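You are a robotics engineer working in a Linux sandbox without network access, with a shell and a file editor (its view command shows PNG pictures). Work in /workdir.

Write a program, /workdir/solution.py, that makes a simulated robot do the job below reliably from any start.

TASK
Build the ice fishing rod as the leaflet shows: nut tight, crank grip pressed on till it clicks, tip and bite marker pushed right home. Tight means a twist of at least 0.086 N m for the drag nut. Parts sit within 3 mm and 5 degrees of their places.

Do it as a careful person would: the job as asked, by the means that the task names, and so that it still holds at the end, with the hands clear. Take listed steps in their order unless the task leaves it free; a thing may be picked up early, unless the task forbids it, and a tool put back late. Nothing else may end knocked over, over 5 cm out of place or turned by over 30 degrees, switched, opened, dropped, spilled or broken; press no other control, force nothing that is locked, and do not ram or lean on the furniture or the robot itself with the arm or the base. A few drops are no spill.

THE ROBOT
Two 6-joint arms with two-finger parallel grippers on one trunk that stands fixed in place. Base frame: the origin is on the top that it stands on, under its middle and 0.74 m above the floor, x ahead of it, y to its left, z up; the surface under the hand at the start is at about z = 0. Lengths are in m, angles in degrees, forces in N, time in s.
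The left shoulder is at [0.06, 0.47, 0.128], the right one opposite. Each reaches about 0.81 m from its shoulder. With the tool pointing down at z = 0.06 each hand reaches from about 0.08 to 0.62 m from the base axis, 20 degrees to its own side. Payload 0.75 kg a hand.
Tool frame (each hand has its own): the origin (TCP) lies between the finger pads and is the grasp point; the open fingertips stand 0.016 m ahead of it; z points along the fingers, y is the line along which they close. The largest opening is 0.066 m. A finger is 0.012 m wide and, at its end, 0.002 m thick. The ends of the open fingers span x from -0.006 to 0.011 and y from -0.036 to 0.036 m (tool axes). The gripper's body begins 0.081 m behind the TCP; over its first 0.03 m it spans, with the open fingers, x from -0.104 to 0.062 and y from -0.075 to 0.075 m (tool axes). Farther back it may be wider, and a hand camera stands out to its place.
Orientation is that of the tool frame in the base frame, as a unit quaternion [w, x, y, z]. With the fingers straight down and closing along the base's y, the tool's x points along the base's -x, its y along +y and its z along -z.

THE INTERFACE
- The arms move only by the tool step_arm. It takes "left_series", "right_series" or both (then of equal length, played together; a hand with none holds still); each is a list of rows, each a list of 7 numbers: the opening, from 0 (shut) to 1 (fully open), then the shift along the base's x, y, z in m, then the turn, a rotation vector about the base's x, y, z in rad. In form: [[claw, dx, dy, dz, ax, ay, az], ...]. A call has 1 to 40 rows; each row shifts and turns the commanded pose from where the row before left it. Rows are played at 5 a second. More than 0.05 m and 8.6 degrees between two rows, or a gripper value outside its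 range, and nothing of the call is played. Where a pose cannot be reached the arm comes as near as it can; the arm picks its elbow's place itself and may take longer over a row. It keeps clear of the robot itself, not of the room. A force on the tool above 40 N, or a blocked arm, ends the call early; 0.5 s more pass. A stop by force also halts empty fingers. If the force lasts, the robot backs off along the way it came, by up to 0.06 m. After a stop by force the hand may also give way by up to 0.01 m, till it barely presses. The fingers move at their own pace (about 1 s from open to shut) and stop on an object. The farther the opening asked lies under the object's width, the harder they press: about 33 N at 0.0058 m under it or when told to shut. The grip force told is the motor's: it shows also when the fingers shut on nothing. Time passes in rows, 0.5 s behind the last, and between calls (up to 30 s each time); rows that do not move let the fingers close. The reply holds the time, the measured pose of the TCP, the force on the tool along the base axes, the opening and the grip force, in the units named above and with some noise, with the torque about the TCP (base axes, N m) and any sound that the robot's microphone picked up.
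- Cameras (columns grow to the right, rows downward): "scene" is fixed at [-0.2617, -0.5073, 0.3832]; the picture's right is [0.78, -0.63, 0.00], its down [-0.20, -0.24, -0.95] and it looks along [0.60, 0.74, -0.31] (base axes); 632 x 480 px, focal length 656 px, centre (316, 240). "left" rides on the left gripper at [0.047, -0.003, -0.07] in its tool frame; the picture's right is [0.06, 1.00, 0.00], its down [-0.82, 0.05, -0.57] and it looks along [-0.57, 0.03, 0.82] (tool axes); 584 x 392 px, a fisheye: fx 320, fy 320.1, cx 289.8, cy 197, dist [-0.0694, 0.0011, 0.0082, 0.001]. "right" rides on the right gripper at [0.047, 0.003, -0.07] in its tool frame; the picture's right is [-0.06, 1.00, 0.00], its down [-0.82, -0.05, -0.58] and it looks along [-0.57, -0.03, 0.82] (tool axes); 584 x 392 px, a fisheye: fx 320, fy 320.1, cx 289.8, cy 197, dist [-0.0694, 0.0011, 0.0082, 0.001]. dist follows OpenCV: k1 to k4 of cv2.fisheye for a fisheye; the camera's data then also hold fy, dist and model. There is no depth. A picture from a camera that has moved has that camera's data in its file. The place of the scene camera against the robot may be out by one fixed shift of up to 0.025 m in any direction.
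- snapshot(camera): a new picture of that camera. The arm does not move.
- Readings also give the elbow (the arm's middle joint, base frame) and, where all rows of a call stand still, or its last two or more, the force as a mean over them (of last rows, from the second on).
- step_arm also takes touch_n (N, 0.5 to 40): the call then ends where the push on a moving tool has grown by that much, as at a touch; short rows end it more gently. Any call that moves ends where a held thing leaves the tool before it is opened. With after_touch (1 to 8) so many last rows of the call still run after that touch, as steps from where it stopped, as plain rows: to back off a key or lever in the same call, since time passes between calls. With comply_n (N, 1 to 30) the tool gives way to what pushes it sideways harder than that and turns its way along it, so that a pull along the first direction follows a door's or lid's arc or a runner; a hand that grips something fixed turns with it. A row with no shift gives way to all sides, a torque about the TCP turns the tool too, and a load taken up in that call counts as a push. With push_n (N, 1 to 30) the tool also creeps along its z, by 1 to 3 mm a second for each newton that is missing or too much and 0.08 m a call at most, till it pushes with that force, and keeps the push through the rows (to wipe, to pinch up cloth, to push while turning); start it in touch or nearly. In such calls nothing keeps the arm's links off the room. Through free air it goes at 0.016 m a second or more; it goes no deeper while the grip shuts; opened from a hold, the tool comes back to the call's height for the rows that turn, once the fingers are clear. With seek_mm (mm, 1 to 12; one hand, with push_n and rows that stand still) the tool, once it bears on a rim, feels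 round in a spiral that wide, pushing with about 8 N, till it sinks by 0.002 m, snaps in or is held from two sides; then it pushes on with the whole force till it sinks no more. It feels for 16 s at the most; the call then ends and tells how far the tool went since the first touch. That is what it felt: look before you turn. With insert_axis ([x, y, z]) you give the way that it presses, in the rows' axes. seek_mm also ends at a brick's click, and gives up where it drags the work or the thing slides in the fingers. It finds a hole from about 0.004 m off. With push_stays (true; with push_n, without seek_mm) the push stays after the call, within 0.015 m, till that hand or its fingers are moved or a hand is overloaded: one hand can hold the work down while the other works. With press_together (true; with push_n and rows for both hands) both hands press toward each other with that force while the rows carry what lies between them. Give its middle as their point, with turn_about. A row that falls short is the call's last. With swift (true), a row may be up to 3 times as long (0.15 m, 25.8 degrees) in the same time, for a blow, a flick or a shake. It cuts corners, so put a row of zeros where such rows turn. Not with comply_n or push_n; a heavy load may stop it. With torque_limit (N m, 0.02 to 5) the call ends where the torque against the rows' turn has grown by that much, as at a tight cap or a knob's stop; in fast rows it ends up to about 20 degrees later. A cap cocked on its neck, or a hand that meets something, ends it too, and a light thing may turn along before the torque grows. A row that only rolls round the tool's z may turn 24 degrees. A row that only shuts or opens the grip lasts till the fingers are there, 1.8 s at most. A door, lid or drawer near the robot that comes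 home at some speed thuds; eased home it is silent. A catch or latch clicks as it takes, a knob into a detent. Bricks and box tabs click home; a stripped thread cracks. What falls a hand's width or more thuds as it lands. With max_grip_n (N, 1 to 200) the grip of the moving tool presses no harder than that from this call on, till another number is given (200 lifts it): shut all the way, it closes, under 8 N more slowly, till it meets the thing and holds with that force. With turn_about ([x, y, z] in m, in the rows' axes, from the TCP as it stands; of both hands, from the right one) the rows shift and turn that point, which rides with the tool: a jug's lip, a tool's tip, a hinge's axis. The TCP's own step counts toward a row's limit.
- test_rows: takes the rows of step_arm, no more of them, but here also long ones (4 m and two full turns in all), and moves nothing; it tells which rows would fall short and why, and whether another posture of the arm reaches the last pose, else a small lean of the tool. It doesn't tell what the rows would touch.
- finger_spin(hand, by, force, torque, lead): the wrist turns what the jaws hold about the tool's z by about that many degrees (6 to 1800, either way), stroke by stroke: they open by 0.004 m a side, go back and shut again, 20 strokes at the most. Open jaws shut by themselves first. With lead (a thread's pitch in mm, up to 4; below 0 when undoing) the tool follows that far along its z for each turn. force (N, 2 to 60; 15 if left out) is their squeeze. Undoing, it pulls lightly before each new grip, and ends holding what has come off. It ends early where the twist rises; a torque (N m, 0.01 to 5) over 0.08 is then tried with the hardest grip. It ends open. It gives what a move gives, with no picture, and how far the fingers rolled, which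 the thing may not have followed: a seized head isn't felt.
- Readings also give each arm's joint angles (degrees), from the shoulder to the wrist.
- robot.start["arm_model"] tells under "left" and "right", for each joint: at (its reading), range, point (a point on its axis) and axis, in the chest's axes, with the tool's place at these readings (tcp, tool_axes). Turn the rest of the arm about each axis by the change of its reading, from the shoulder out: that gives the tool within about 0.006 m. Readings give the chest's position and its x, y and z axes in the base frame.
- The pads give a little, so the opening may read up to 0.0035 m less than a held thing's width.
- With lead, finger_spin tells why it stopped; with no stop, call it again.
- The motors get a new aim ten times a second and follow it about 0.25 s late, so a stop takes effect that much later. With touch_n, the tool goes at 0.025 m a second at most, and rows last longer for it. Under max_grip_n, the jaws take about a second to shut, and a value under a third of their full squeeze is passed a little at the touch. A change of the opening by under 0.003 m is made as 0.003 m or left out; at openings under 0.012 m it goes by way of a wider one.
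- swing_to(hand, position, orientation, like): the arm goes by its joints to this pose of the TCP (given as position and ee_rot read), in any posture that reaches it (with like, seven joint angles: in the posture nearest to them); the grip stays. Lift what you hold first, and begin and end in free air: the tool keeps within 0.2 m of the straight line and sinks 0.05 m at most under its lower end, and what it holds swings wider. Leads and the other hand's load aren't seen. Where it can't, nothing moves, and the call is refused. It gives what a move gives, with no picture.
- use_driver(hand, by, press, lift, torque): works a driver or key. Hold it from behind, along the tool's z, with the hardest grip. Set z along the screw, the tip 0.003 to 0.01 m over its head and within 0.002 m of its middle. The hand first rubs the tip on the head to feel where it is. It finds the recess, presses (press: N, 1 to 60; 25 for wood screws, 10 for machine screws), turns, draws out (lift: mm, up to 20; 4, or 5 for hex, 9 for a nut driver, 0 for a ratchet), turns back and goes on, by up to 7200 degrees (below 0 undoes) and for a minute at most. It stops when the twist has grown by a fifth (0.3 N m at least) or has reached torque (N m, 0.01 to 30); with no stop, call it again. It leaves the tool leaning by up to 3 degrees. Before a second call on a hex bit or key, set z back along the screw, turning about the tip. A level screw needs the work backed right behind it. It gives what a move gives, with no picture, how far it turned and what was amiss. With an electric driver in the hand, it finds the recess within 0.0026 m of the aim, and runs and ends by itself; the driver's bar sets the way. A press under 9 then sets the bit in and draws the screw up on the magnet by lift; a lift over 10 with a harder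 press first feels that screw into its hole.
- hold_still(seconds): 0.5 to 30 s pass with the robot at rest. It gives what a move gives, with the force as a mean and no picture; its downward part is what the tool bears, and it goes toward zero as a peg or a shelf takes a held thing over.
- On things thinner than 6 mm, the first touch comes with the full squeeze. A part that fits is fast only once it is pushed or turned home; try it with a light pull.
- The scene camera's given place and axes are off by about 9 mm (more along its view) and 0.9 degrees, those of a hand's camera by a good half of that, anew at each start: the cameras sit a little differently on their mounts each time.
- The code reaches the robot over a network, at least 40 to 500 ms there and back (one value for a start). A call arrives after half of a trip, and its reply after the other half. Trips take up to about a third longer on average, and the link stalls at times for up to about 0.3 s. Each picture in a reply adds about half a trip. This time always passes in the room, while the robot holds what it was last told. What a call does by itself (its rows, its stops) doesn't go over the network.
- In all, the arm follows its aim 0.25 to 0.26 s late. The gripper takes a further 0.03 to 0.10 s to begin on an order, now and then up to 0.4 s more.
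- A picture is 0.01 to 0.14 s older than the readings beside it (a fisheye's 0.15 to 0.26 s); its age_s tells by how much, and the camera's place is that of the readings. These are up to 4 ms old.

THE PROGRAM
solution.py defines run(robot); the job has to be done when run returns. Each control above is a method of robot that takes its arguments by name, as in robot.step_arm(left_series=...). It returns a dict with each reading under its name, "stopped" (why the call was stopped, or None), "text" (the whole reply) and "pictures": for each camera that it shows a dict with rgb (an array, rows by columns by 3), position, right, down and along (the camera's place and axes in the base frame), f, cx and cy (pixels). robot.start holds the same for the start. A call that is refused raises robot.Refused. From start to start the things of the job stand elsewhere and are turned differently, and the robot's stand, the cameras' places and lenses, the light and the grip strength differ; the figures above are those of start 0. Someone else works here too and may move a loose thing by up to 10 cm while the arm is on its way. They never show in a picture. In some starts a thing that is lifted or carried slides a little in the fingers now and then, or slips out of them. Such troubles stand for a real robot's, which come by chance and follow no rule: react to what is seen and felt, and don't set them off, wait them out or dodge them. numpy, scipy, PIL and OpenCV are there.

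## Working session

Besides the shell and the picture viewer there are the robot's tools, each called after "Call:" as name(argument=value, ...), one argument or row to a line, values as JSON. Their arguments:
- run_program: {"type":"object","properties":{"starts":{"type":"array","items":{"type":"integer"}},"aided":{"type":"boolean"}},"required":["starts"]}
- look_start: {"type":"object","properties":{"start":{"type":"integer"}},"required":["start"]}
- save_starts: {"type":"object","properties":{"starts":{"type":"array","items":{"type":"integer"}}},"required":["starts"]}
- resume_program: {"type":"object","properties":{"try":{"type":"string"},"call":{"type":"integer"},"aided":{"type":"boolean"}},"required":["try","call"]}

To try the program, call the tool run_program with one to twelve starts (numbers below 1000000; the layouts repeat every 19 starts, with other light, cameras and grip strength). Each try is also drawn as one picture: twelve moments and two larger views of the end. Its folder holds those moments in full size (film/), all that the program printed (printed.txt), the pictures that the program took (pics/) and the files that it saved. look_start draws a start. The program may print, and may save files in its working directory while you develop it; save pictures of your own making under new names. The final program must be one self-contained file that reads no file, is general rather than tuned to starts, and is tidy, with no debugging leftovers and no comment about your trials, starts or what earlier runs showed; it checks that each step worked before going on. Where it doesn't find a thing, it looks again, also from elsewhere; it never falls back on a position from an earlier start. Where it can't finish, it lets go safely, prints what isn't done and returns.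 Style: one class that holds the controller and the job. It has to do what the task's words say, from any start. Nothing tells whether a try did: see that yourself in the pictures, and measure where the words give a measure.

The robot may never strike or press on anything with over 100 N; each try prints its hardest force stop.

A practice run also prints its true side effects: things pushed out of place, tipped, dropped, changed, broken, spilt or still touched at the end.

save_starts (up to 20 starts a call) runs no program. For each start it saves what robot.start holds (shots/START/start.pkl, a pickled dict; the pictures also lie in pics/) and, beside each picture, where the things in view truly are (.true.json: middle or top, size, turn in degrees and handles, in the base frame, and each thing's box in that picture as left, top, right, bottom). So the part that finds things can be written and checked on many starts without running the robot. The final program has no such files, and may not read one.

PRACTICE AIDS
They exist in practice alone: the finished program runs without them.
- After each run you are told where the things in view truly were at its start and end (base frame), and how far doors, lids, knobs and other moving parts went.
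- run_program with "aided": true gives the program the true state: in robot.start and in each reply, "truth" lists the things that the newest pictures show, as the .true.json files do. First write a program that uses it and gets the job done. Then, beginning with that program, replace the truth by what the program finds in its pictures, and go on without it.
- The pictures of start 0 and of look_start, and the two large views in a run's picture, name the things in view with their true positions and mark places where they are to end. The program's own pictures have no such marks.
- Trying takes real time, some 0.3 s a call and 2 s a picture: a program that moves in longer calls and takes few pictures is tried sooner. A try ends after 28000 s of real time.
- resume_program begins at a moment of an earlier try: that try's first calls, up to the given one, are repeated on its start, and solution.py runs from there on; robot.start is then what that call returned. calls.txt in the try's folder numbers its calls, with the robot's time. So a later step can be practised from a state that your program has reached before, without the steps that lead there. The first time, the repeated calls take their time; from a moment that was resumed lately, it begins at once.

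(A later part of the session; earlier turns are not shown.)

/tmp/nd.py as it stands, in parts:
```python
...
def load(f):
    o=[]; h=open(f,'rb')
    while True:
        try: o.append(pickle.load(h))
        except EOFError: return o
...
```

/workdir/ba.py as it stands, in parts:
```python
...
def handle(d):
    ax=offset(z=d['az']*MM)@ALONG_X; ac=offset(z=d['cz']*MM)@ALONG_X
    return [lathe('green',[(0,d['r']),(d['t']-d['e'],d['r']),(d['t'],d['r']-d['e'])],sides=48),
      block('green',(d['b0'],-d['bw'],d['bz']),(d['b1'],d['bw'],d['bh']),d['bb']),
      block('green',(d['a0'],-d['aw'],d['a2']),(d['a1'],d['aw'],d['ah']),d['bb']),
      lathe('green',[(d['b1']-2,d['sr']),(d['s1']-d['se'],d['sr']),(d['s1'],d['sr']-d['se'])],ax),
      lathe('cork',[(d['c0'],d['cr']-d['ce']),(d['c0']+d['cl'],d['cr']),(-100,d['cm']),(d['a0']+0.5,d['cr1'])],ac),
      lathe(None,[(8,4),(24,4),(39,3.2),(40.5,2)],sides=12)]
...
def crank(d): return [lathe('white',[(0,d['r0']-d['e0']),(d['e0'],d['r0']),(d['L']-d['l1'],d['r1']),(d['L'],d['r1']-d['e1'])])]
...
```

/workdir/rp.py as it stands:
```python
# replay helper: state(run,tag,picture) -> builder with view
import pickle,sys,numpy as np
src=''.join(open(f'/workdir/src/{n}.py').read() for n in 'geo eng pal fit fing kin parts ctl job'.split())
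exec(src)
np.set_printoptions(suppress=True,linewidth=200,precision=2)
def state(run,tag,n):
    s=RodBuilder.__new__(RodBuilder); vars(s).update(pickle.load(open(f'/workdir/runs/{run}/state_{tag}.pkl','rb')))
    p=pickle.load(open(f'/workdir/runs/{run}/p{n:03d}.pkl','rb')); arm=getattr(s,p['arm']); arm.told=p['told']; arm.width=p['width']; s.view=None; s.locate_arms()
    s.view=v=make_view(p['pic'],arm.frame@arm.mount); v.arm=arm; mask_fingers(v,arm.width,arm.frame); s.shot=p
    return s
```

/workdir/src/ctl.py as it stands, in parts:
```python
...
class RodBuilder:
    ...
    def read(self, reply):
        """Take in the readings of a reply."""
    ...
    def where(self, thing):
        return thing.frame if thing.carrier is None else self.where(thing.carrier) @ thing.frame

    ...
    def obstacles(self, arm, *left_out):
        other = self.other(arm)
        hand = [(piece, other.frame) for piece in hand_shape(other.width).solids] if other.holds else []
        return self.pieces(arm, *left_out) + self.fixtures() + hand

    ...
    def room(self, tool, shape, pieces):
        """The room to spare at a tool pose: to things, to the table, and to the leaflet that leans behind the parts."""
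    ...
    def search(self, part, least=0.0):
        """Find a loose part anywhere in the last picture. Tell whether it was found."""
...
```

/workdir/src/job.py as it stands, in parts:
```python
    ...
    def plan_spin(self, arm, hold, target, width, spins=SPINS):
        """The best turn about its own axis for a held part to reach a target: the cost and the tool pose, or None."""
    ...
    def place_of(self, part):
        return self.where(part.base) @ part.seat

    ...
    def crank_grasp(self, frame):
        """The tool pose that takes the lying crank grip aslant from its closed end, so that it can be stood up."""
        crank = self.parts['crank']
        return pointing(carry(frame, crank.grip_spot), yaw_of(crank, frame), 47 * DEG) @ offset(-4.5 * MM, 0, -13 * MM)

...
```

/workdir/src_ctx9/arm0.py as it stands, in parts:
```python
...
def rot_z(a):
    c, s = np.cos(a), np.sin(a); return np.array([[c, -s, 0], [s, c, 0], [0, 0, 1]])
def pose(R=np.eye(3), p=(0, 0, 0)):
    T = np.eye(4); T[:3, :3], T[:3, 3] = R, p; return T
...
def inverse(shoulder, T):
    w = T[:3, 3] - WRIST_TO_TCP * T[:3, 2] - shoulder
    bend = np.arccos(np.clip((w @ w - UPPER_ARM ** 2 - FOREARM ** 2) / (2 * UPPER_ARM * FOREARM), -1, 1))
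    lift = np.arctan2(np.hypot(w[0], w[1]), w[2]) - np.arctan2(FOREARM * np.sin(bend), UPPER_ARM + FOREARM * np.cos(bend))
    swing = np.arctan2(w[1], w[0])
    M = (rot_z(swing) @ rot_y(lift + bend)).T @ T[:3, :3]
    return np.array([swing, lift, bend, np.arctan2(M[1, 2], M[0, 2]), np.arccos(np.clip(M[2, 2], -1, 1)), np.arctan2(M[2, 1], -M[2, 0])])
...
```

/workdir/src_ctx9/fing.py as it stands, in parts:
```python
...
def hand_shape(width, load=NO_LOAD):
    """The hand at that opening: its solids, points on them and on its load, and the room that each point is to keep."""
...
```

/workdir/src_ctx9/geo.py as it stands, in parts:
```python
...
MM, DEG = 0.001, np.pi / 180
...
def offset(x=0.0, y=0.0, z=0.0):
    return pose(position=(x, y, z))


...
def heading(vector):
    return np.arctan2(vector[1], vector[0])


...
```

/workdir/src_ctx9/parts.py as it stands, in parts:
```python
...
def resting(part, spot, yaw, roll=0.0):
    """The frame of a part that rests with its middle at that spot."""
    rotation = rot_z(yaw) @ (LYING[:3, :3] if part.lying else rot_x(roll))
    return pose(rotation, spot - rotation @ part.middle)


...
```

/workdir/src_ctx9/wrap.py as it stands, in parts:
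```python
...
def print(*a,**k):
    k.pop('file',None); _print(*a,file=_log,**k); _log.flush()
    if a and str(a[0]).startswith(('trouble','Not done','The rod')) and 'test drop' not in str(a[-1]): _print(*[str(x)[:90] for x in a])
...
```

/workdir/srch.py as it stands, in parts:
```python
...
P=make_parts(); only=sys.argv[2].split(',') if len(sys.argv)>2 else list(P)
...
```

```bash
cd /workdir && cat > /tmp/t70.py <<'E'
import sys; sys.path.insert(0,'/workdir')
from rp import *
s=state('052_start70','nut',63); p=s.shot; P=s.parts; crank=P['crank']
s.handle.frame=p['frames']['handle']
for k in ('spool','nut','brass'): P[k].frame=inverse(s.handle.frame)@p['frames'][k]
for spot,up in ((14,0),(14,1.5),(17,1.5),(17,3.5),(18,4)):
  crank.grip_spot=np.array([0,0,spot])*MM; fr=resting(crank,np.zeros(3),0); hold=inverse(s.crank_grasp(fr))@fr; o=[]
  for a in range(0,360,20):
    P['spool'].frame=inverse(s.handle.frame)@pose(rot_z(a*DEG),s.where(P['spool'])[:3,3])
    r=[]
    for arm in s.arms:
        b=s.plan_spin(arm,hold,s.place_of(crank)@offset(z=up*MM),19*MM)
        if b: r.append((b[0],arm.name[0],round(heading(-b[1][:3,2])/DEG),s.room(b[1],hand_shape(19*MM),s.obstacles(arm,crank))/MM,s.room(b[1],hand_shape(12*MM),s.obstacles(arm,crank))/MM))
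    b=min(r); o.append(f'{a}:{b[1]}{b[2]} {b[0]:.1f} {b[3]:.0f}/{b[4]:.0f}')
  print(spot,up,' | '.join(o))
E
python /tmp/t70.py; python - <<'E'
import glob,re,pickle
for d in sorted(glob.glob('/workdir/runs/04[8]*')+glob.glob('/workdir/runs/052*')):
    t=open(d+'/log.txt').read(); m=re.search(r"TRUE spool .*'yaw', ([-\d.]+)",t); n=re.search(r'checkpoint nut call (\d+)',t)
    if not(m and n): continue
    k=re.search(r'p(\d+) track',t[n.end():]).group(1); p=pickle.load(open(f'{d}/p{int(k):03d}.pkl','rb'))
    print(d[-3:],m.group(1),p['truth']['red line spool']['yaw'],end='; ')
E
grep -h "jaws [a-z]* [1-9][0-9]* -> .* force \([3-9]\|[0-9][0-9]\)\." runs/03[37]*/log.txt runs/048*/log.txt runs/052*/log.txt | head -20
```

```text
14 0 0:r-15 0.9 3/3 | 20:l20 0.9 6/4 | 40:l25 0.9 3/3 | 60:l45 0.9 3/3 | 80:l65 0.9 3/3 | 100:l85 1.6 3/3 | 120:l135 1.5 2/2 | 140:l125 1.7 4/3 | 160:r-20 2.0 -0/-2 | 180:r0 1.9 0/-2 | 200:l20 1.9 0/-2 | 220:r-125 1.7 4/4 | 240:r-135 1.3 4/4 | 260:r-85 1.5 4/3 | 280:r-65 0.9 4/3 | 300:r-45 0.9 3/3 | 320:r-25 0.9 3/3 | 340:r-5 0.9 3/3
14 1.5 0:r-15 0.9 3/3 | 20:l20 0.9 6/4 | 40:l25 0.9 3/3 | 60:l45 0.9 3/3 | 80:l65 0.9 3/3 | 100:l70 1.4 2/2 | 120:l135 1.5 2/2 | 140:l125 1.7 4/3 | 160:r-20 1.7 1/-1 | 180:r0 1.6 1/-1 | 200:l20 1.6 1/-1 | 220:l40 1.6 1/-1 | 240:r-135 1.3 4/4 | 260:r-70 1.3 2/2 | 280:r-65 0.9 4/3 | 300:r-45 0.9 3/3 | 320:r-25 0.9 3/3 | 340:r-5 0.9 3/3
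17 1.5 0:r-15 0.9 6/5 | 20:r-10 0.9 4/4 | 40:l10 0.9 4/4 | 60:l30 0.9 4/4 | 80:l50 0.9 4/4 | 100:l70 0.9 4/4 | 120:r-60 1.0 3/2 | 140:r-40 1.0 3/2 | 160:r-20 0.9 3/2 | 180:r0 0.9 3/2 | 200:l20 0.9 3/2 | 220:l40 0.9 3/2 | 240:l60 0.9 3/2 | 260:r-70 0.9 4/4 | 280:r-50 0.9 4/4 | 300:r-30 0.9 4/4 | 320:r-10 0.9 4/4 | 340:r-5 0.9 5/5
17 3.5 0:r-15 0.9 7/7 | 20:r-10 0.9 5/5 | 40:l10 0.9 5/5 | 60:l15 0.9 4/4 | 80:l35 0.9 4/4 | 100:l55 0.9 4/4 | 120:r-60 0.9 4/3 | 140:r-40 0.9 4/3 | 160:r-20 0.9 4/3 | 180:r0 0.9 4/4 | 200:l20 0.9 5/4 | 220:l40 0.9 5/4 | 240:r-60 0.9 3/4 | 260:r-55 0.9 4/5 | 280:r-35 0.9 4/5 | 300:r-15 0.9 4/4 | 320:r-10 0.9 5/6 | 340:r-5 0.9 7/7
18 4 0:r-15 0.9 8/8 | 20:r-10 0.9 6/6 | 40:l10 0.9 6/6 | 60:l15 0.9 5/5 | 80:l35 0.9 5/5 | 100:l40 0.9 3/4 | 120:r-45 0.9 4/4 | 140:r-25 0.9 4/4 | 160:r-5 0.9 4/4 | 180:r0 0.9 6/5 | 200:l5 0.9 4/4 | 220:l25 0.9 4/4 | 240:r-60 0.9 4/5 | 260:r-40 0.9 3/5 | 280:r-20 0.9 3/5 | 300:r-15 0.9 5/6 | 320:r-10 0.9 6/7 | 340:r-5 0.9 8/8
t53 61.0 157.0; t54 -98.0 -10.0; t55 -35.0 0.0; t56 -1.0 58.0; t57 -142.0 -115.0; t58 -111.0 55.0; t59 -128.0 -130.0; t60 -109.0 -98.0; t61 26.0 142.0; t63 -141.0 96.0; t64 -31.0 -15.0; 107 -18.0 -7.0; 122 134.0 175.0; t59 -129.0 -96.0; t65 151.0 -152.0; t66 55.0 174.0; t67 65.0 -179.0; t68 15.0 175.0; t69 -25.0 19.0; t70 178.0 -177.0; t71 -23.0 32.0; t72 83.0 152.0;   [487] jaws right 18 -> 17.2 force 32.8
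```

```bash
cd /workdir && cat > solution.py <<'E'
import numpy as np
def run(robot):
    s=robot.start
    def show(t,r): print(t,r['right_joint angles'],r['right_position'],[l for l in r['text'].split('\n') if l.strip() and not l.startswith(('left','right_','chest','right j'))])
    show('start',s)
    for p,like in (([0.25,-0.42,0.24],[15,-29,0,113,0,97,15]),):
        try: show('swing',robot.swing_to(hand='right',position=p,orientation=[0,0,1,0],like=like))
        except robot.Refused as e: print('refused',e)
    show('step',robot.step_arm(right_series=[[1,0.01,0,0,0,0,0]]))
E
```

```text
(no output)
```

Call:
run_program(
  starts=[62],
  aided=true,
)

```text
start 62: the program ran to its end; ended at 4 s after 2 calls; force stops 0; side effects: none; picture: runs/053_start62/film.png
truly, at the start (base frame, m): rod handle middle [0.173, 0.19, 0.02], turned -79.0 degrees; cork washer middle [0.356, 0.292, 0.02], turned -96.0 degrees; red line spool middle [0.184, -0.053, 0.012], turned 90.0 degrees; brass washer middle [0.35, 0.238, 0.019], turned -96.0 degrees; yellow rod tip middle [0.368, -0.066, 0.02], turned -100.0 degrees; bite marker middle [0.327, -0.047, 0.02], turned -100.0 degrees; drag nut middle [0.36, 0.337, 0.015], turned -96.0 degrees; crank grip middle [0.511, 0.334, 0.006], turned -168.0 degrees; tip rest middle [0.349, -0.047, 0.011], turned -100.0 degrees; leaflet middle [0.542, 0.049, 0.133], turned -83.0 degrees; parts board middle [0.357, 0.307, 0.012], turned -96.0 degrees; woolly hat middle [0.571, 0.548, 0.093], turned -75.0 degrees
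truly, at the end (base frame, m): rod handle middle [0.173, 0.19, 0.02], turned -79.0 degrees; cork washer middle [0.356, 0.292, 0.02], turned -96.0 degrees; red line spool middle [0.184, -0.053, 0.012], turned 90.0 degrees; brass washer middle [0.35, 0.238, 0.019], turned -96.0 degrees; yellow rod tip middle [0.368, -0.066, 0.02], turned -100.0 degrees; bite marker middle [0.327, -0.047, 0.02], turned -100.0 degrees; drag nut middle [0.36, 0.337, 0.015], turned -96.0 degrees; crank grip middle [0.511, 0.334, 0.006], turned -168.0 degrees; parts board middle [0.357, 0.307, 0.012], turned -96.0 degrees; woolly hat middle [0.571, 0.548, 0.093], turned -75.0 degrees; ice fishing lure middle [0.58, -0.5, 0.006], turned -88.0 degrees; ice fishing lure middle [0.62, -0.42, 0.006], turned -101.0 degrees
start [64.3, 51.2, 0.0, 10.1, 0.1, 119.6, 64.3] [0.2899, 0.0086, 0.2145] ['t: 0.0']
swing [14.9, -29.7, 0.0, 116.2, 0.2, 94.8, 14.6] [0.251, -0.4185, 0.2369] ['t: 2.9']
step [14.3, -29.2, 0.0, 116.0, 0.2, 94.2, 14.1] [0.2554, -0.4196, 0.2357] ['t: 3.8']
```

```bash
cd /workdir && cat mk.sh && wc -l src/*.py && cat src/ctl.py
```

```text
#!/bin/bash
# mk.sh [experiment file]: builds solution.py
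cd /workdir
cat src/geo.py src/eng.py src/pal.py src/fit.py src/fing.py src/kin.py src/parts.py src/ctl.py src/job.py > solution.py
if [ -n "$1" ]; then cat src/wrap.py "$1" >> solution.py; fi
python -m py_compile solution.py && wc -l solution.py
   116 src/arm0.py
   435 src/ctl.py
   140 src/eng.py
    40 src/fing.py
   122 src/fit.py
    71 src/geo.py
   780 src/job.py
    58 src/kin.py
    13 src/pal.py
   248 src/parts.py
    87 src/wrap.py
  2110 total


# ---------------------------------------------------------------- the controller and the job

TRAVEL_HEIGHT, CARRY_HEIGHT, TOO_TIGHT, ATTEMPTS = 0.1, 0.075, -8 * MM, 6
FINGER_END, PAD_MIDDLE = 16 * MM, 3 * MM
NUT_HOME, STROKE, SLANTS = 26.4 * MM, 310 * DEG, np.array([47, -43, 2]) * DEG
LANE = np.array([(x, y, 0.014) for x in np.arange(0.09, 0.34, 0.01) for y in (-0.012, 0.012)])
SWEEP = lathe(None, [(60, 40), (105, 80), (125, 112), (400, 112)], sides=24)


class Mishap(Exception):
    """A step went wrong; the message says how."""


class RodBuilder:
    """Builds the rod with both arms, guided by the hands' cameras.

    One Kalman filter holds the errors of the joints' readings and the places of the loose parts. A part's frame is
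    relative to its carrier: the table (None), the hand that holds it, or the handle on which it is mounted.
    """

    def __init__(self, robot):
        self.robot, self.parts, self.view, self.clicked = robot, make_parts(), None, False
        self.handle, self.place_limit, self.vain_searches = self.parts['handle'], -np.inf, 0
        self.left, self.right = self.arms = [self.make_arm(name, 12 * k) for k, name in enumerate(('left', 'right'))]
        for number, part in enumerate(self.parts.values()):
            part.slot = np.arange(6) + 24 + 6 * number
        self.errors = np.zeros(24)
        self.doubt = np.diag(np.r_[ZERO_SPREAD, SAG_SPREAD, ZERO_SPREAD, SAG_SPREAD, np.ones(6 * len(self.parts))] ** 2)
        self.read(robot.start)
        for arm in self.arms:
            self.rebase(arm)

    def make_arm(self, name, slot):
        start = self.robot.start
        shoulder = np.add(start['chest position'], start['arm_model'][name]['point'][1])
        return Record(name=name, shoulder=shoulder, zero=np.arange(6) + slot, sag=np.arange(6) + slot + 6, told=None,
                      drag=np.zeros(6), grip=OPENING, mount=None, holds=None, carrier=None, parked=False)

    # ------------------------------------------------------------ moving

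    def read(self, reply):
        """Take in the readings of a reply."""
        self.reply = reply
        self.clicked |= 'snap' in reply.get('heard', '') or 'click' in reply.get('heard', '')
        for arm in self.arms:
            rotation = Rotation.from_quat(np.roll(reply[arm.name + '_ee_rot'], -1)).as_matrix()
            told = backward(arm.shoulder, pose(rotation, reply[arm.name + '_position']))
            kept = 1.0 if arm.told is None else np.exp(-np.abs(told - arm.told).max() / (60 * DEG))
            self.errors[arm.sag] *= kept
            self.doubt[arm.sag] *= kept
            self.doubt[:, arm.sag] *= kept
            self.doubt[arm.sag, arm.sag] += (1 - kept ** 2) * SAG_SPREAD ** 2
            arm.told, arm.width = told, reply[arm.name + '_width']
        self.locate_arms()

    def locate_arms(self):
        for arm in self.arms:
            arm.joints = arm.told + self.errors[arm.zero] + self.errors[arm.sag]
            arm.frame = forward(arm.shoulder, arm.joints)
        if self.view:
            self.view.pose = self.view.arm.frame @ self.view.arm.mount

    def rebase(self, arm):
        """Count the commanded pose from the measured one, as the robot does after a stop."""
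        arm.aim, arm.lead = forward(arm.shoulder, arm.told), np.zeros(6)
        arm.lead_doubt = np.tile(np.diag([0.4 * DEG, 0.1 * DEG]) ** 2, (6, 1, 1))

    def command(self, aims, **options):
        """Play rows through the commanded poses, a list for each arm's name. Tell whether they ran to their end."""
        arms, rows = [arm for arm in self.arms if arm.name in aims], {name: [] for name in aims}
        for goals in zip(*(aims[arm.name] for arm in arms)):
            steps = np.array([difference(goal, arm.aim, np.zeros(3)) for arm, goal in zip(arms, goals)])
            count = int(np.max(np.linalg.norm(steps.reshape(-1, 2, 3), axis=2) / (0.048, 8.4 * DEG))) + 1
            for arm, goal, step in zip(arms, goals, steps):
                rows[arm.name] += [[float(arm.grip / OPENING), *(step / count).tolist()]] * count
                arm.aim = goal
        self.view = None
        for first in range(0, len(rows[arms[0].name]), 40):
            self.read(self.robot.step_arm(**{name + '_series': rows[name][first:first + 40] for name in rows}, **options))
            if self.reply['stopped'] or 'out of reach' in self.reply['text']:
                for arm in arms:
                    self.rebase(arm)
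                return False
        for arm in arms:
            arm.lead = backward(arm.shoulder, arm.aim) - arm.told
        return True

    def follow(self, arm, path, free=True):
        """Go through joint angles, each joint aimed ahead by its friction."""
        aims, start, last, lead, way = [], arm.told, arm.told, arm.lead, np.zeros(6)
        for joints in np.array(path) - (arm.joints - arm.told):
            moving = np.abs(joints - last) > np.where(np.sign(joints - last) == np.sign(lead), 0.02 * DEG, LEAST_RETURN)
            way, last = np.where(moving, np.sign(joints - last), way), np.where(moving, joints, last)
            lead = np.where(way != 0, way * (friction(joints) + arm.drag), lead)
            aims.append(forward(arm.shoulder, joints + lead))
        if self.command({arm.name: aims}):
            self.mend_aim(arm, way * (free and not self.bears(arm)), np.abs(arm.told - start))
        elif self.reply['stopped'] or np.abs(arm.told - last).max() > 5 * DEG:
            raise Mishap(self.reply['stopped'] or f'the {arm.name} hand cannot reach where it is to go')

    def mend_aim(self, arm, way, travel):
        """Learn from the joints that moved freely how their friction and the commanded pose have drifted."""
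        arm.lead_doubt += np.diag([0.012 * travel[:3].max() + 0.03 * DEG, 0.002 * travel[:3].max()]) ** 2
        excess = arm.lead - way * (friction(arm.told) + arm.drag)
        for joint in np.flatnonzero(way):
            slope, doubt = np.array([1, way[joint]]), arm.lead_doubt[joint]
            gain = doubt @ slope / (slope @ doubt @ slope + (0.07 * DEG + 0.005 * travel[joint]) ** 2)
            arm.lead[joint] -= gain[0] * excess[joint]
            arm.drag[joint] += gain[1] * excess[joint]
            arm.lead_doubt[joint] = doubt - np.outer(gain, slope @ doubt)
        arm.aim = forward(arm.shoulder, arm.told + arm.lead)

    def bears(self, arm):
        """Whether the hand presses down on something."""
        return self.reply[arm.name + '_force'][2] > 13

    def move(self, arm, goal, within=None, step=0.02, free=True):
        """Go straight to a tool pose, and creep on till it is reached within that much sideways."""
        arm.parked = False
        self.follow(arm, straight(arm.shoulder, arm.frame, goal, step), free)
        for leeway in np.linspace(1, 3, 12 if within else 0):
            miss = difference(goal, arm.frame, np.zeros(3))
            axis = self.where(arm.holds)[:3, 2] if arm.holds else UP
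            askew = np.linalg.norm(miss[3:]) > leeway * 0.6 * DEG
            if max(np.linalg.norm(np.cross(miss[:3], axis)), abs(miss[:3] @ axis) / 2) < leeway * within and not askew:
                break
            if self.bears(arm):
                goal = offset(z=0.5 * MM - miss[2]) @ goal
                miss[2] = 0.5 * MM
            slopes = jacobian(arm.shoulder, arm.joints, arm.frame[:3, 3])
            nudge = np.linalg.solve(slopes, miss) if askew else np.r_[np.linalg.solve(slopes[:3, :3], miss[:3]), 0, 0, 0]
            self.follow(arm, [arm.joints + nudge], free)

    def advance(self, arm, goal, way, step=2.5 * MM):
        """Creep along a line to a tool pose. Return how much of the way is left where the tool is held up."""
        stalls, left = 0, (goal - arm.frame)[:3, 3] @ way
        while left > 0.6 * MM and stalls < 2:
            self.move(arm, offset(*(-way * max(left - step, -0.5 * MM))) @ goal)
            before, left = left, (goal - arm.frame)[:3, 3] @ way
            stalls = stalls + 1 if before - left < 0.35 * step else 0
        return left

    def centre(self, arm):
        """Aim each joint at the middle of its friction, so that the arm stays put."""
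        self.command({arm.name: [forward(arm.shoulder, arm.told)]})

    def roll(self, arm, angle, step=8 * DEG, **options):
        """Turn the wrist alone to that angle. Tell whether it got there."""
        turns = np.linspace(0, angle - arm.joints[5], int(abs(angle - arm.joints[5]) / step) + 2)[1:]
        return self.command({arm.name: [arm.aim @ pose(rot_z(by)) for by in turns]}, **options)

    def pushing(self, arm, told, force):
        """The commanded pose that makes an arm with those joint readings push with about that force."""
        torques = force @ jacobian(arm.shoulder, arm.joints, arm.frame[:3, 3])[:3]
        return {arm.name: [forward(arm.shoulder, told + torques / STIFFNESS)]}

    def jaws(self, arm, width, force=200):
        arm.grip = float(np.clip(width, 0, OPENING))
        self.command({arm.name: [arm.aim]}, max_grip_n=force)

    def bend_elbows(self):
        """Draw a stretched arm back by its joints, as rows might bend its elbow the wrong way."""
        for arm in self.arms:
            angles, position = (np.array(self.reply[arm.name + key]) for key in ('_joint angles', '_position'))
            if angles[3] < 28:
                position += 0.05 * unit(arm.shoulder - position) * (1, 1, 0)
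                self.read(self.robot.swing_to(hand=arm.name, position=position.tolist(),
                                              orientation=self.reply[arm.name + '_ee_rot'],
                                              like=(angles + (0, -20, 0, 40, 0, -20, 0)).tolist()))
                self.rebase(arm)

    def other(self, arm):
        return self.right if arm is self.left else self.left

    def travel(self, arm, goal):
        """Go to a tool pose, with the other arm out of the way unless it holds something."""
        if not self.other(arm).holds:
            self.park(self.other(arm))
        self.fly(arm, goal)

    def park(self, arm):
        if not arm.parked:
            self.fly(arm, pointing((0.25, np.sign(arm.shoulder[1]) * 0.42, 0.24), np.pi))
            arm.parked = True

    def fly(self, arm, goal):
        """Go to a tool pose over the things on the table, turning the hand where it has room."""
        ends = [self.raised(arm, frame) for frame in (arm.frame, goal)]
        between = (ends[0][:3, 3] + ends[1][:3, 3]) / 2
        routes = [[]] + [[pose(end[:3, :3], (x, y, max(between[2], height))) for end in ends]
                         for height in (0.12, 0.2) for x, y in ((0.26, between[1]), (0.3, arm.shoulder[1] * 0.35))]
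        shape, pieces, best = self.shape_of(arm), self.obstacles(arm), None
        for route in routes:
            stops = [ends[0], *route, ends[1]]
            path = [joints for leg in zip(stops, stops[1:]) for joints in straight(arm.shoulder, *leg, 0.04)]
            gap = min(self.room(forward(arm.shoulder, joints), shape, pieces) + min(slack(joints), 0) for joints in path)
            if best is None or gap > best[0] + 2 * MM:
                best = gap, path
            if gap > 2 * MM:
                break
        arm.parked = False
        self.follow(arm, straight(arm.shoulder, arm.frame, ends[0], 0.02) + best[1])
        if not np.allclose(goal, ends[1]):
            self.move(arm, goal)

    def raised(self, arm, frame):
        """The pose at the height for travel, drawn toward the shoulder where it would be out of reach."""
        height = CARRY_HEIGHT if arm.holds and not arm.holds.lying else TRAVEL_HEIGHT
        frame = offset(z=max(height - frame[2, 3], 0)) @ frame
        for _ in range(10):
            if backward(arm.shoulder, frame)[2] < JOINT_LOW[2]:
                frame = offset(*(5 * MM * unit(arm.shoulder - frame[:3, 3]) * (1, 1, 0))) @ frame
        return frame

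    # ------------------------------------------------------------ room to move

    def where(self, thing):
        return thing.frame if thing.carrier is None else self.where(thing.carrier) @ thing.frame

    def known(self, thing):
        return thing is None or thing.frame is not None and self.known(thing.carrier)

    def rides_on(self, thing, carrier):
        return thing is not None and (thing is carrier or self.rides_on(thing.carrier, carrier))

    def pieces(self, *left_out):
        """The solids of all known parts but these and what they carry, with their frames."""
        return [(piece, self.where(part)) for part in self.parts.values() for piece in part.solids
                if self.known(part) and not any(self.rides_on(part, out) for out in left_out)]

    def fixtures(self):
        """The robot's feet, and the stands on which the washers and the tip were laid out."""
        found = [(POST, np.eye(4))] + [(FOOT, offset(*arm.shoulder[:2])) for arm in self.arms]
        cork, brass, tip = (self.parts[name].home for name in ('cork', 'brass', 'tip'))
        if cork is not None and brass is not None:
            found.append((BOARD, pose(rot_z(heading((brass - cork)[:3, 3])), cork[:3, 3] * (1, 1, 0))))
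        if tip is not None:
            found.append((TIP_REST, pose(rot_z(heading(tip[:3, 2])), tip[:3, 3] * (1, 1, 0))))
        return found

    def obstacles(self, arm, *left_out):
        other = self.other(arm)
        hand = [(piece, other.frame) for piece in hand_shape(other.width).solids] if other.holds else []
        return self.pieces(arm, *left_out) + self.fixtures() + hand

    def shape_of(self, arm, width=None):
        return hand_shape(arm.width if width is None else width, carry(arm.holds.frame, arm.holds.skin) if arm.holds else NO_LOAD)

    def room(self, tool, shape, pieces):
        """The room to spare at a tool pose: to things, to the table, and to the leaflet that leans behind the parts."""
        points = carry(tool, shape.points)
        laid_out = [carry(part.home, part.middle)[0] for name, part in self.parts.items()
                    if part.home is not None and name in ('cork', 'brass', 'tip')]
        back = max([carry(tool, (0, 0, FINGER_END))[0], *laid_out]) + 0.035
        behind = np.where(points[:, 2] < 0.28, back + 0.33 * points[:, 2] - points[:, 0], 1)
        gap = min((points[:, 2] - shape.margins + 2 * MM).min(), (behind - shape.margins).min(), 0.03)
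        return distance_to(pieces, points, shape.margins, gap) if gap > TOO_TIGHT else gap

    def ease(self, arm, tool, shape, pieces, rise=0.04):
        """What speaks against a tool pose that is approached from above; None where it cannot be taken."""
        joints = backward(arm.shoulder, tool)
        spare = min(slack(joints), slack(backward(arm.shoulder, offset(z=rise) @ tool)))
        if spare < 0:
            return None
        gap = self.room(tool, shape, pieces)
        if gap <= TOO_TIGHT:
            return None
        strain = max(0, 1 - spare / (20 * DEG)) + max(0, 2.5 - joints[2] / (20 * DEG)) + 0.1 * abs(joints[5])
        return strain + max(0, 1 - gap / (3 * MM)) + 8 * max(0, -gap / (3 * MM))

    # ------------------------------------------------------------ seeing

    def look(self, arm):
        """Take a picture with a hand's camera."""
        self.read(self.robot.hold_still(seconds=0.5))
        picture = self.robot.snapshot(camera=arm.name)['pictures'][arm.name]
        if arm.mount is None:
            arm.mount = self.find_mount(arm, picture)
        self.view = view = make_view(picture, arm.frame @ arm.mount)
        view.arm = arm
        mask_fingers(view, arm.width, arm.frame)
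        return view

    def find_mount(self, arm, picture):
        """Where the camera truly sits on the hand, from the open fingers in its picture."""
        axes = Rotation.from_matrix(np.array([picture[name] for name in ('right', 'down', 'along')]).T).as_matrix()
        given = inverse(forward(arm.shoulder, arm.told)) @ pose(axes, picture['position'])
        view, fingers = make_view(picture, given), Record(solids=finger_solids(arm.width, 'black'), middle=given[:3, 3])
        fits = [fit(view, fingers, offset(*(along * given[:3, 2])), np.eye(4), firm(7 * MM, 0.4 * DEG, 0.4 * DEG),
                    reaches=(35, 25, 12, 6, 3, 2, 2)) for along in (-0.012, 0, 0.012)]
        return inverse(max(fits, key=lambda found: found.score).frame) @ given

    def link(self, part):
        """How the filter's errors show in a sighting of a part, and how such a sighting scatters."""
        arm, middle = self.view.arm, carry(self.where(part), part.middle)
        slopes, thing = np.zeros((6, len(self.doubt))), part
        while thing is not None and thing is not arm:
            lever = np.eye(6)
            lever[:3, 3:] = np.cross(middle - carry(self.where(thing), thing.middle), np.eye(3))
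            axes = np.eye(3) if thing.carrier is None else self.where(thing.carrier)[:3, :3]
            slopes[:, thing.slot] = lever @ np.kron(np.eye(2), axes)
            thing = thing.carrier
        if thing is None:
            slopes[:, arm.zero] = slopes[:, arm.sag] = -jacobian(arm.shoulder, arm.joints, middle)
        sight = middle - self.view.pose[:3, 3]
        distance = np.linalg.norm(sight)
        depth = distance * (0.002 + 0.1 * MM / np.sqrt(part.area / np.pi) + 0.02 * distance)
        return slopes, np.linalg.inv(firm(0.002 * distance, (2.5 if part.lying else 0.8) * DEG, 0.8 * DEG, unit(sight), depth))

    def learn(self, part, found):
        """Correct the filter by a fit; a part that is far from where it was expected is taken to have moved."""
        for anew in (part.frame is None, True):
            if anew and part.carrier is None:
                self.set_down(part, found.frame, 0.05, 1.0)
            elif anew:
                self.loosen(part, *(((4, 0.3, 4), (3, 15, 3)) if part.carrier is self.view.arm else ((5, 5, 5), (10, 10, 10))))
            slopes, scatter = self.link(part)
            spread = slopes @ self.doubt @ slopes.T + scatter
            weigh = np.linalg.inv(np.eye(6) + found.information @ spread)
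            pull = weigh @ (found.information @ difference(found.frame, self.where(part), part.middle) + found.pull)
            found.surprise = pull @ spread @ pull
            if anew or found.surprise < 25:
                break
        self.correct(self.doubt @ slopes.T @ pull)
        self.doubt -= self.doubt @ slopes.T @ weigh @ found.information @ slopes @ self.doubt
        self.doubt = (self.doubt + self.doubt.T) / 2
        sunk, height = part.levels.min() - 0.5 * MM - carry(part.frame, part.middle)[2], part.slot[2]
        if part.carrier is None and sunk > 0 and not tumbled(part, part.frame):
            self.correct(sunk * self.doubt[height] / self.doubt[height, height])

    def correct(self, step):
        self.errors += step[:24]
        for part in self.parts.values():
            if part.frame is not None:
                part.frame = change(part.frame, step[part.slot], carry(part.frame, part.middle))
                part.home = part.home if part.touched else part.frame
        self.locate_arms()

    def attach(self, part, carrier, frame, shifts, turns):
        """Take a part to be on a carrier at that frame, within shifts (mm) and turns (degrees) in the carrier's axes."""
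        part.carrier, part.frame = carrier, frame if carrier is None else inverse(self.where(carrier)) @ frame
        self.doubt[part.slot] = 0
        self.doubt[:, part.slot] = 0
        self.doubt[part.slot, part.slot] = np.r_[np.multiply(shifts, MM), np.multiply(turns, DEG)] ** 2

    def set_down(self, part, frame, shift, spin):
        """Take a part to rest about there, not known better than by that shift and spin."""
        if part.fallen and tumbled(part, frame):
            rise, tilt = 5, 8
        else:
            levels = part.levels if part.touched else part.levels[:part.laid_out]
            frame = resting(part, np.r_[carry(frame, part.middle)[:2], levels.mean()], yaw_of(part, frame))
            rise, tilt = 0.4 + 0.7 * np.ptp(levels) / MM, part.tilt
        self.attach(part, None, frame, (shift / MM, shift / MM, rise), (tilt, tilt, spin / DEG))

    def loosen(self, part, shifts, turns):
        """Allow for a part's having been nudged."""
        self.doubt[part.slot, part.slot] += np.r_[np.multiply(shifts, MM), np.multiply(turns, DEG)] ** 2

    def hiders(self, part, frame):
        """The solids of other parts that stand high enough to hide a part at that frame."""
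        foot = foot_of(part, frame)
        return [(piece, place) for piece, place in self.pieces()
                if not any(piece is own for own in part.solids) and carry(place, piece.points)[:, 2].max() > foot + 2 * MM]

    def track(self, part):
        """Find a part near where it is expected in the last picture. Tell whether it was there."""
        view, expected = self.view, self.where(part)
        others = self.hiders(part, expected)
        slopes, scatter = self.link(part)
        spread = slopes @ self.doubt @ slopes.T + scatter + np.diag([1.5 * MM] * 3 + [1 * DEG] * 3) ** 2
        distance = np.linalg.norm(carry(expected, part.middle) - view.pose[:3, 3])
        span = np.clip(3 * np.sqrt(spread[0, 0] + spread[1, 1]) / distance * view.focal[0], 12, 45)
        found = fit_near(view, part, expected, 2 * spread, span, others, view.arm.frame[:3, 1] if part.carrier is view.arm else None)
        if found.score < (0.5 if part.carrier is None else 0.4):
            return False
        self.learn(part, found)
        if part.colour == 'white' and part.carrier is None and wrong_way_round(view, part):
            part.frame = part.frame @ END_FOR_END
        return True

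    def search(self, part, least=0.0):
        """Find a loose part anywhere in the last picture. Tell whether it was found."""
        fits = [fit_resting(self.view, part, guess) for guess in blob_guesses(self.view, part)]
        fits = [found for found in fits if found.merit > max(part.least, least) and not self.taken(part, found.frame)]
        if fits:
            found = max(fits, key=lambda found: found.merit)
            part.frame, part.merit = None, found.merit
            self.learn(part, found)
            self.track(part)
        return bool(fits)

    def taken(self, part, frame):
        """Whether a place cannot be this part's: off the work area, inside another part, or twice found empty."""
        middle = carry(frame, part.middle)
        inside = distance_to(self.pieces(part), middle[None]) < -4 * MM * part.touched
        empty = sum(np.linalg.norm(middle - spot) < 0.015 for spot in part.missed) > 1
        return inside or empty or not (-0.05 < middle[0] < 0.65 and abs(middle[1]) < 0.62)

    def overlook(self, arm, tool):
        """Take a picture from high up, with the other arm and empty fingers out of the way."""
        self.park(self.other(arm))
        self.fly(arm, tool)
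        if not arm.holds and arm.grip < OPENING:
            self.jaws(arm, OPENING)
        self.look(arm)

    def survey(self, wanted):
        """Look over the table from above till these parts are found; after a vain search, from other angles."""
        aside = pose(rot_z((0, 25, -25)[self.vain_searches % 3] * DEG))
        for x, y, yaw, lean in SURVEY_POSES:
            self.overlook(self.left if y > 0 else self.right, pointing((x, y, 0.22), yaw * DEG, lean * DEG) @ aside)
            for part in self.parts.values():
                if part.carrier is None and not (part.frame is not None and self.track(part)):
                    self.search(part, 0.0 if part.frame is None else part.merit + 0.05)
            if all(part.frame is not None for part in wanted):
                return
        self.vain_searches += 1
        for part in wanted:
            part.missed = []
        raise Mishap('not found: ' + ', '.join(part.title for part in wanted if part.frame is None))

    def find(self, arm, part):
        """Look at a part that is expected below the hand; else look for it from higher up, then from elsewhere."""
        self.look(arm)
        if self.track(part) or self.search(part):
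            return
        part.missed.append(carry(part.frame, part.middle))
        self.overlook(arm, self.raised(arm, offset(z=0.22 - arm.frame[2, 3]) @ arm.frame))
        if not self.search(part):
            part.frame = None
            self.survey([part])
        part.missed = [spot for spot in part.missed if part is not self.handle]
```

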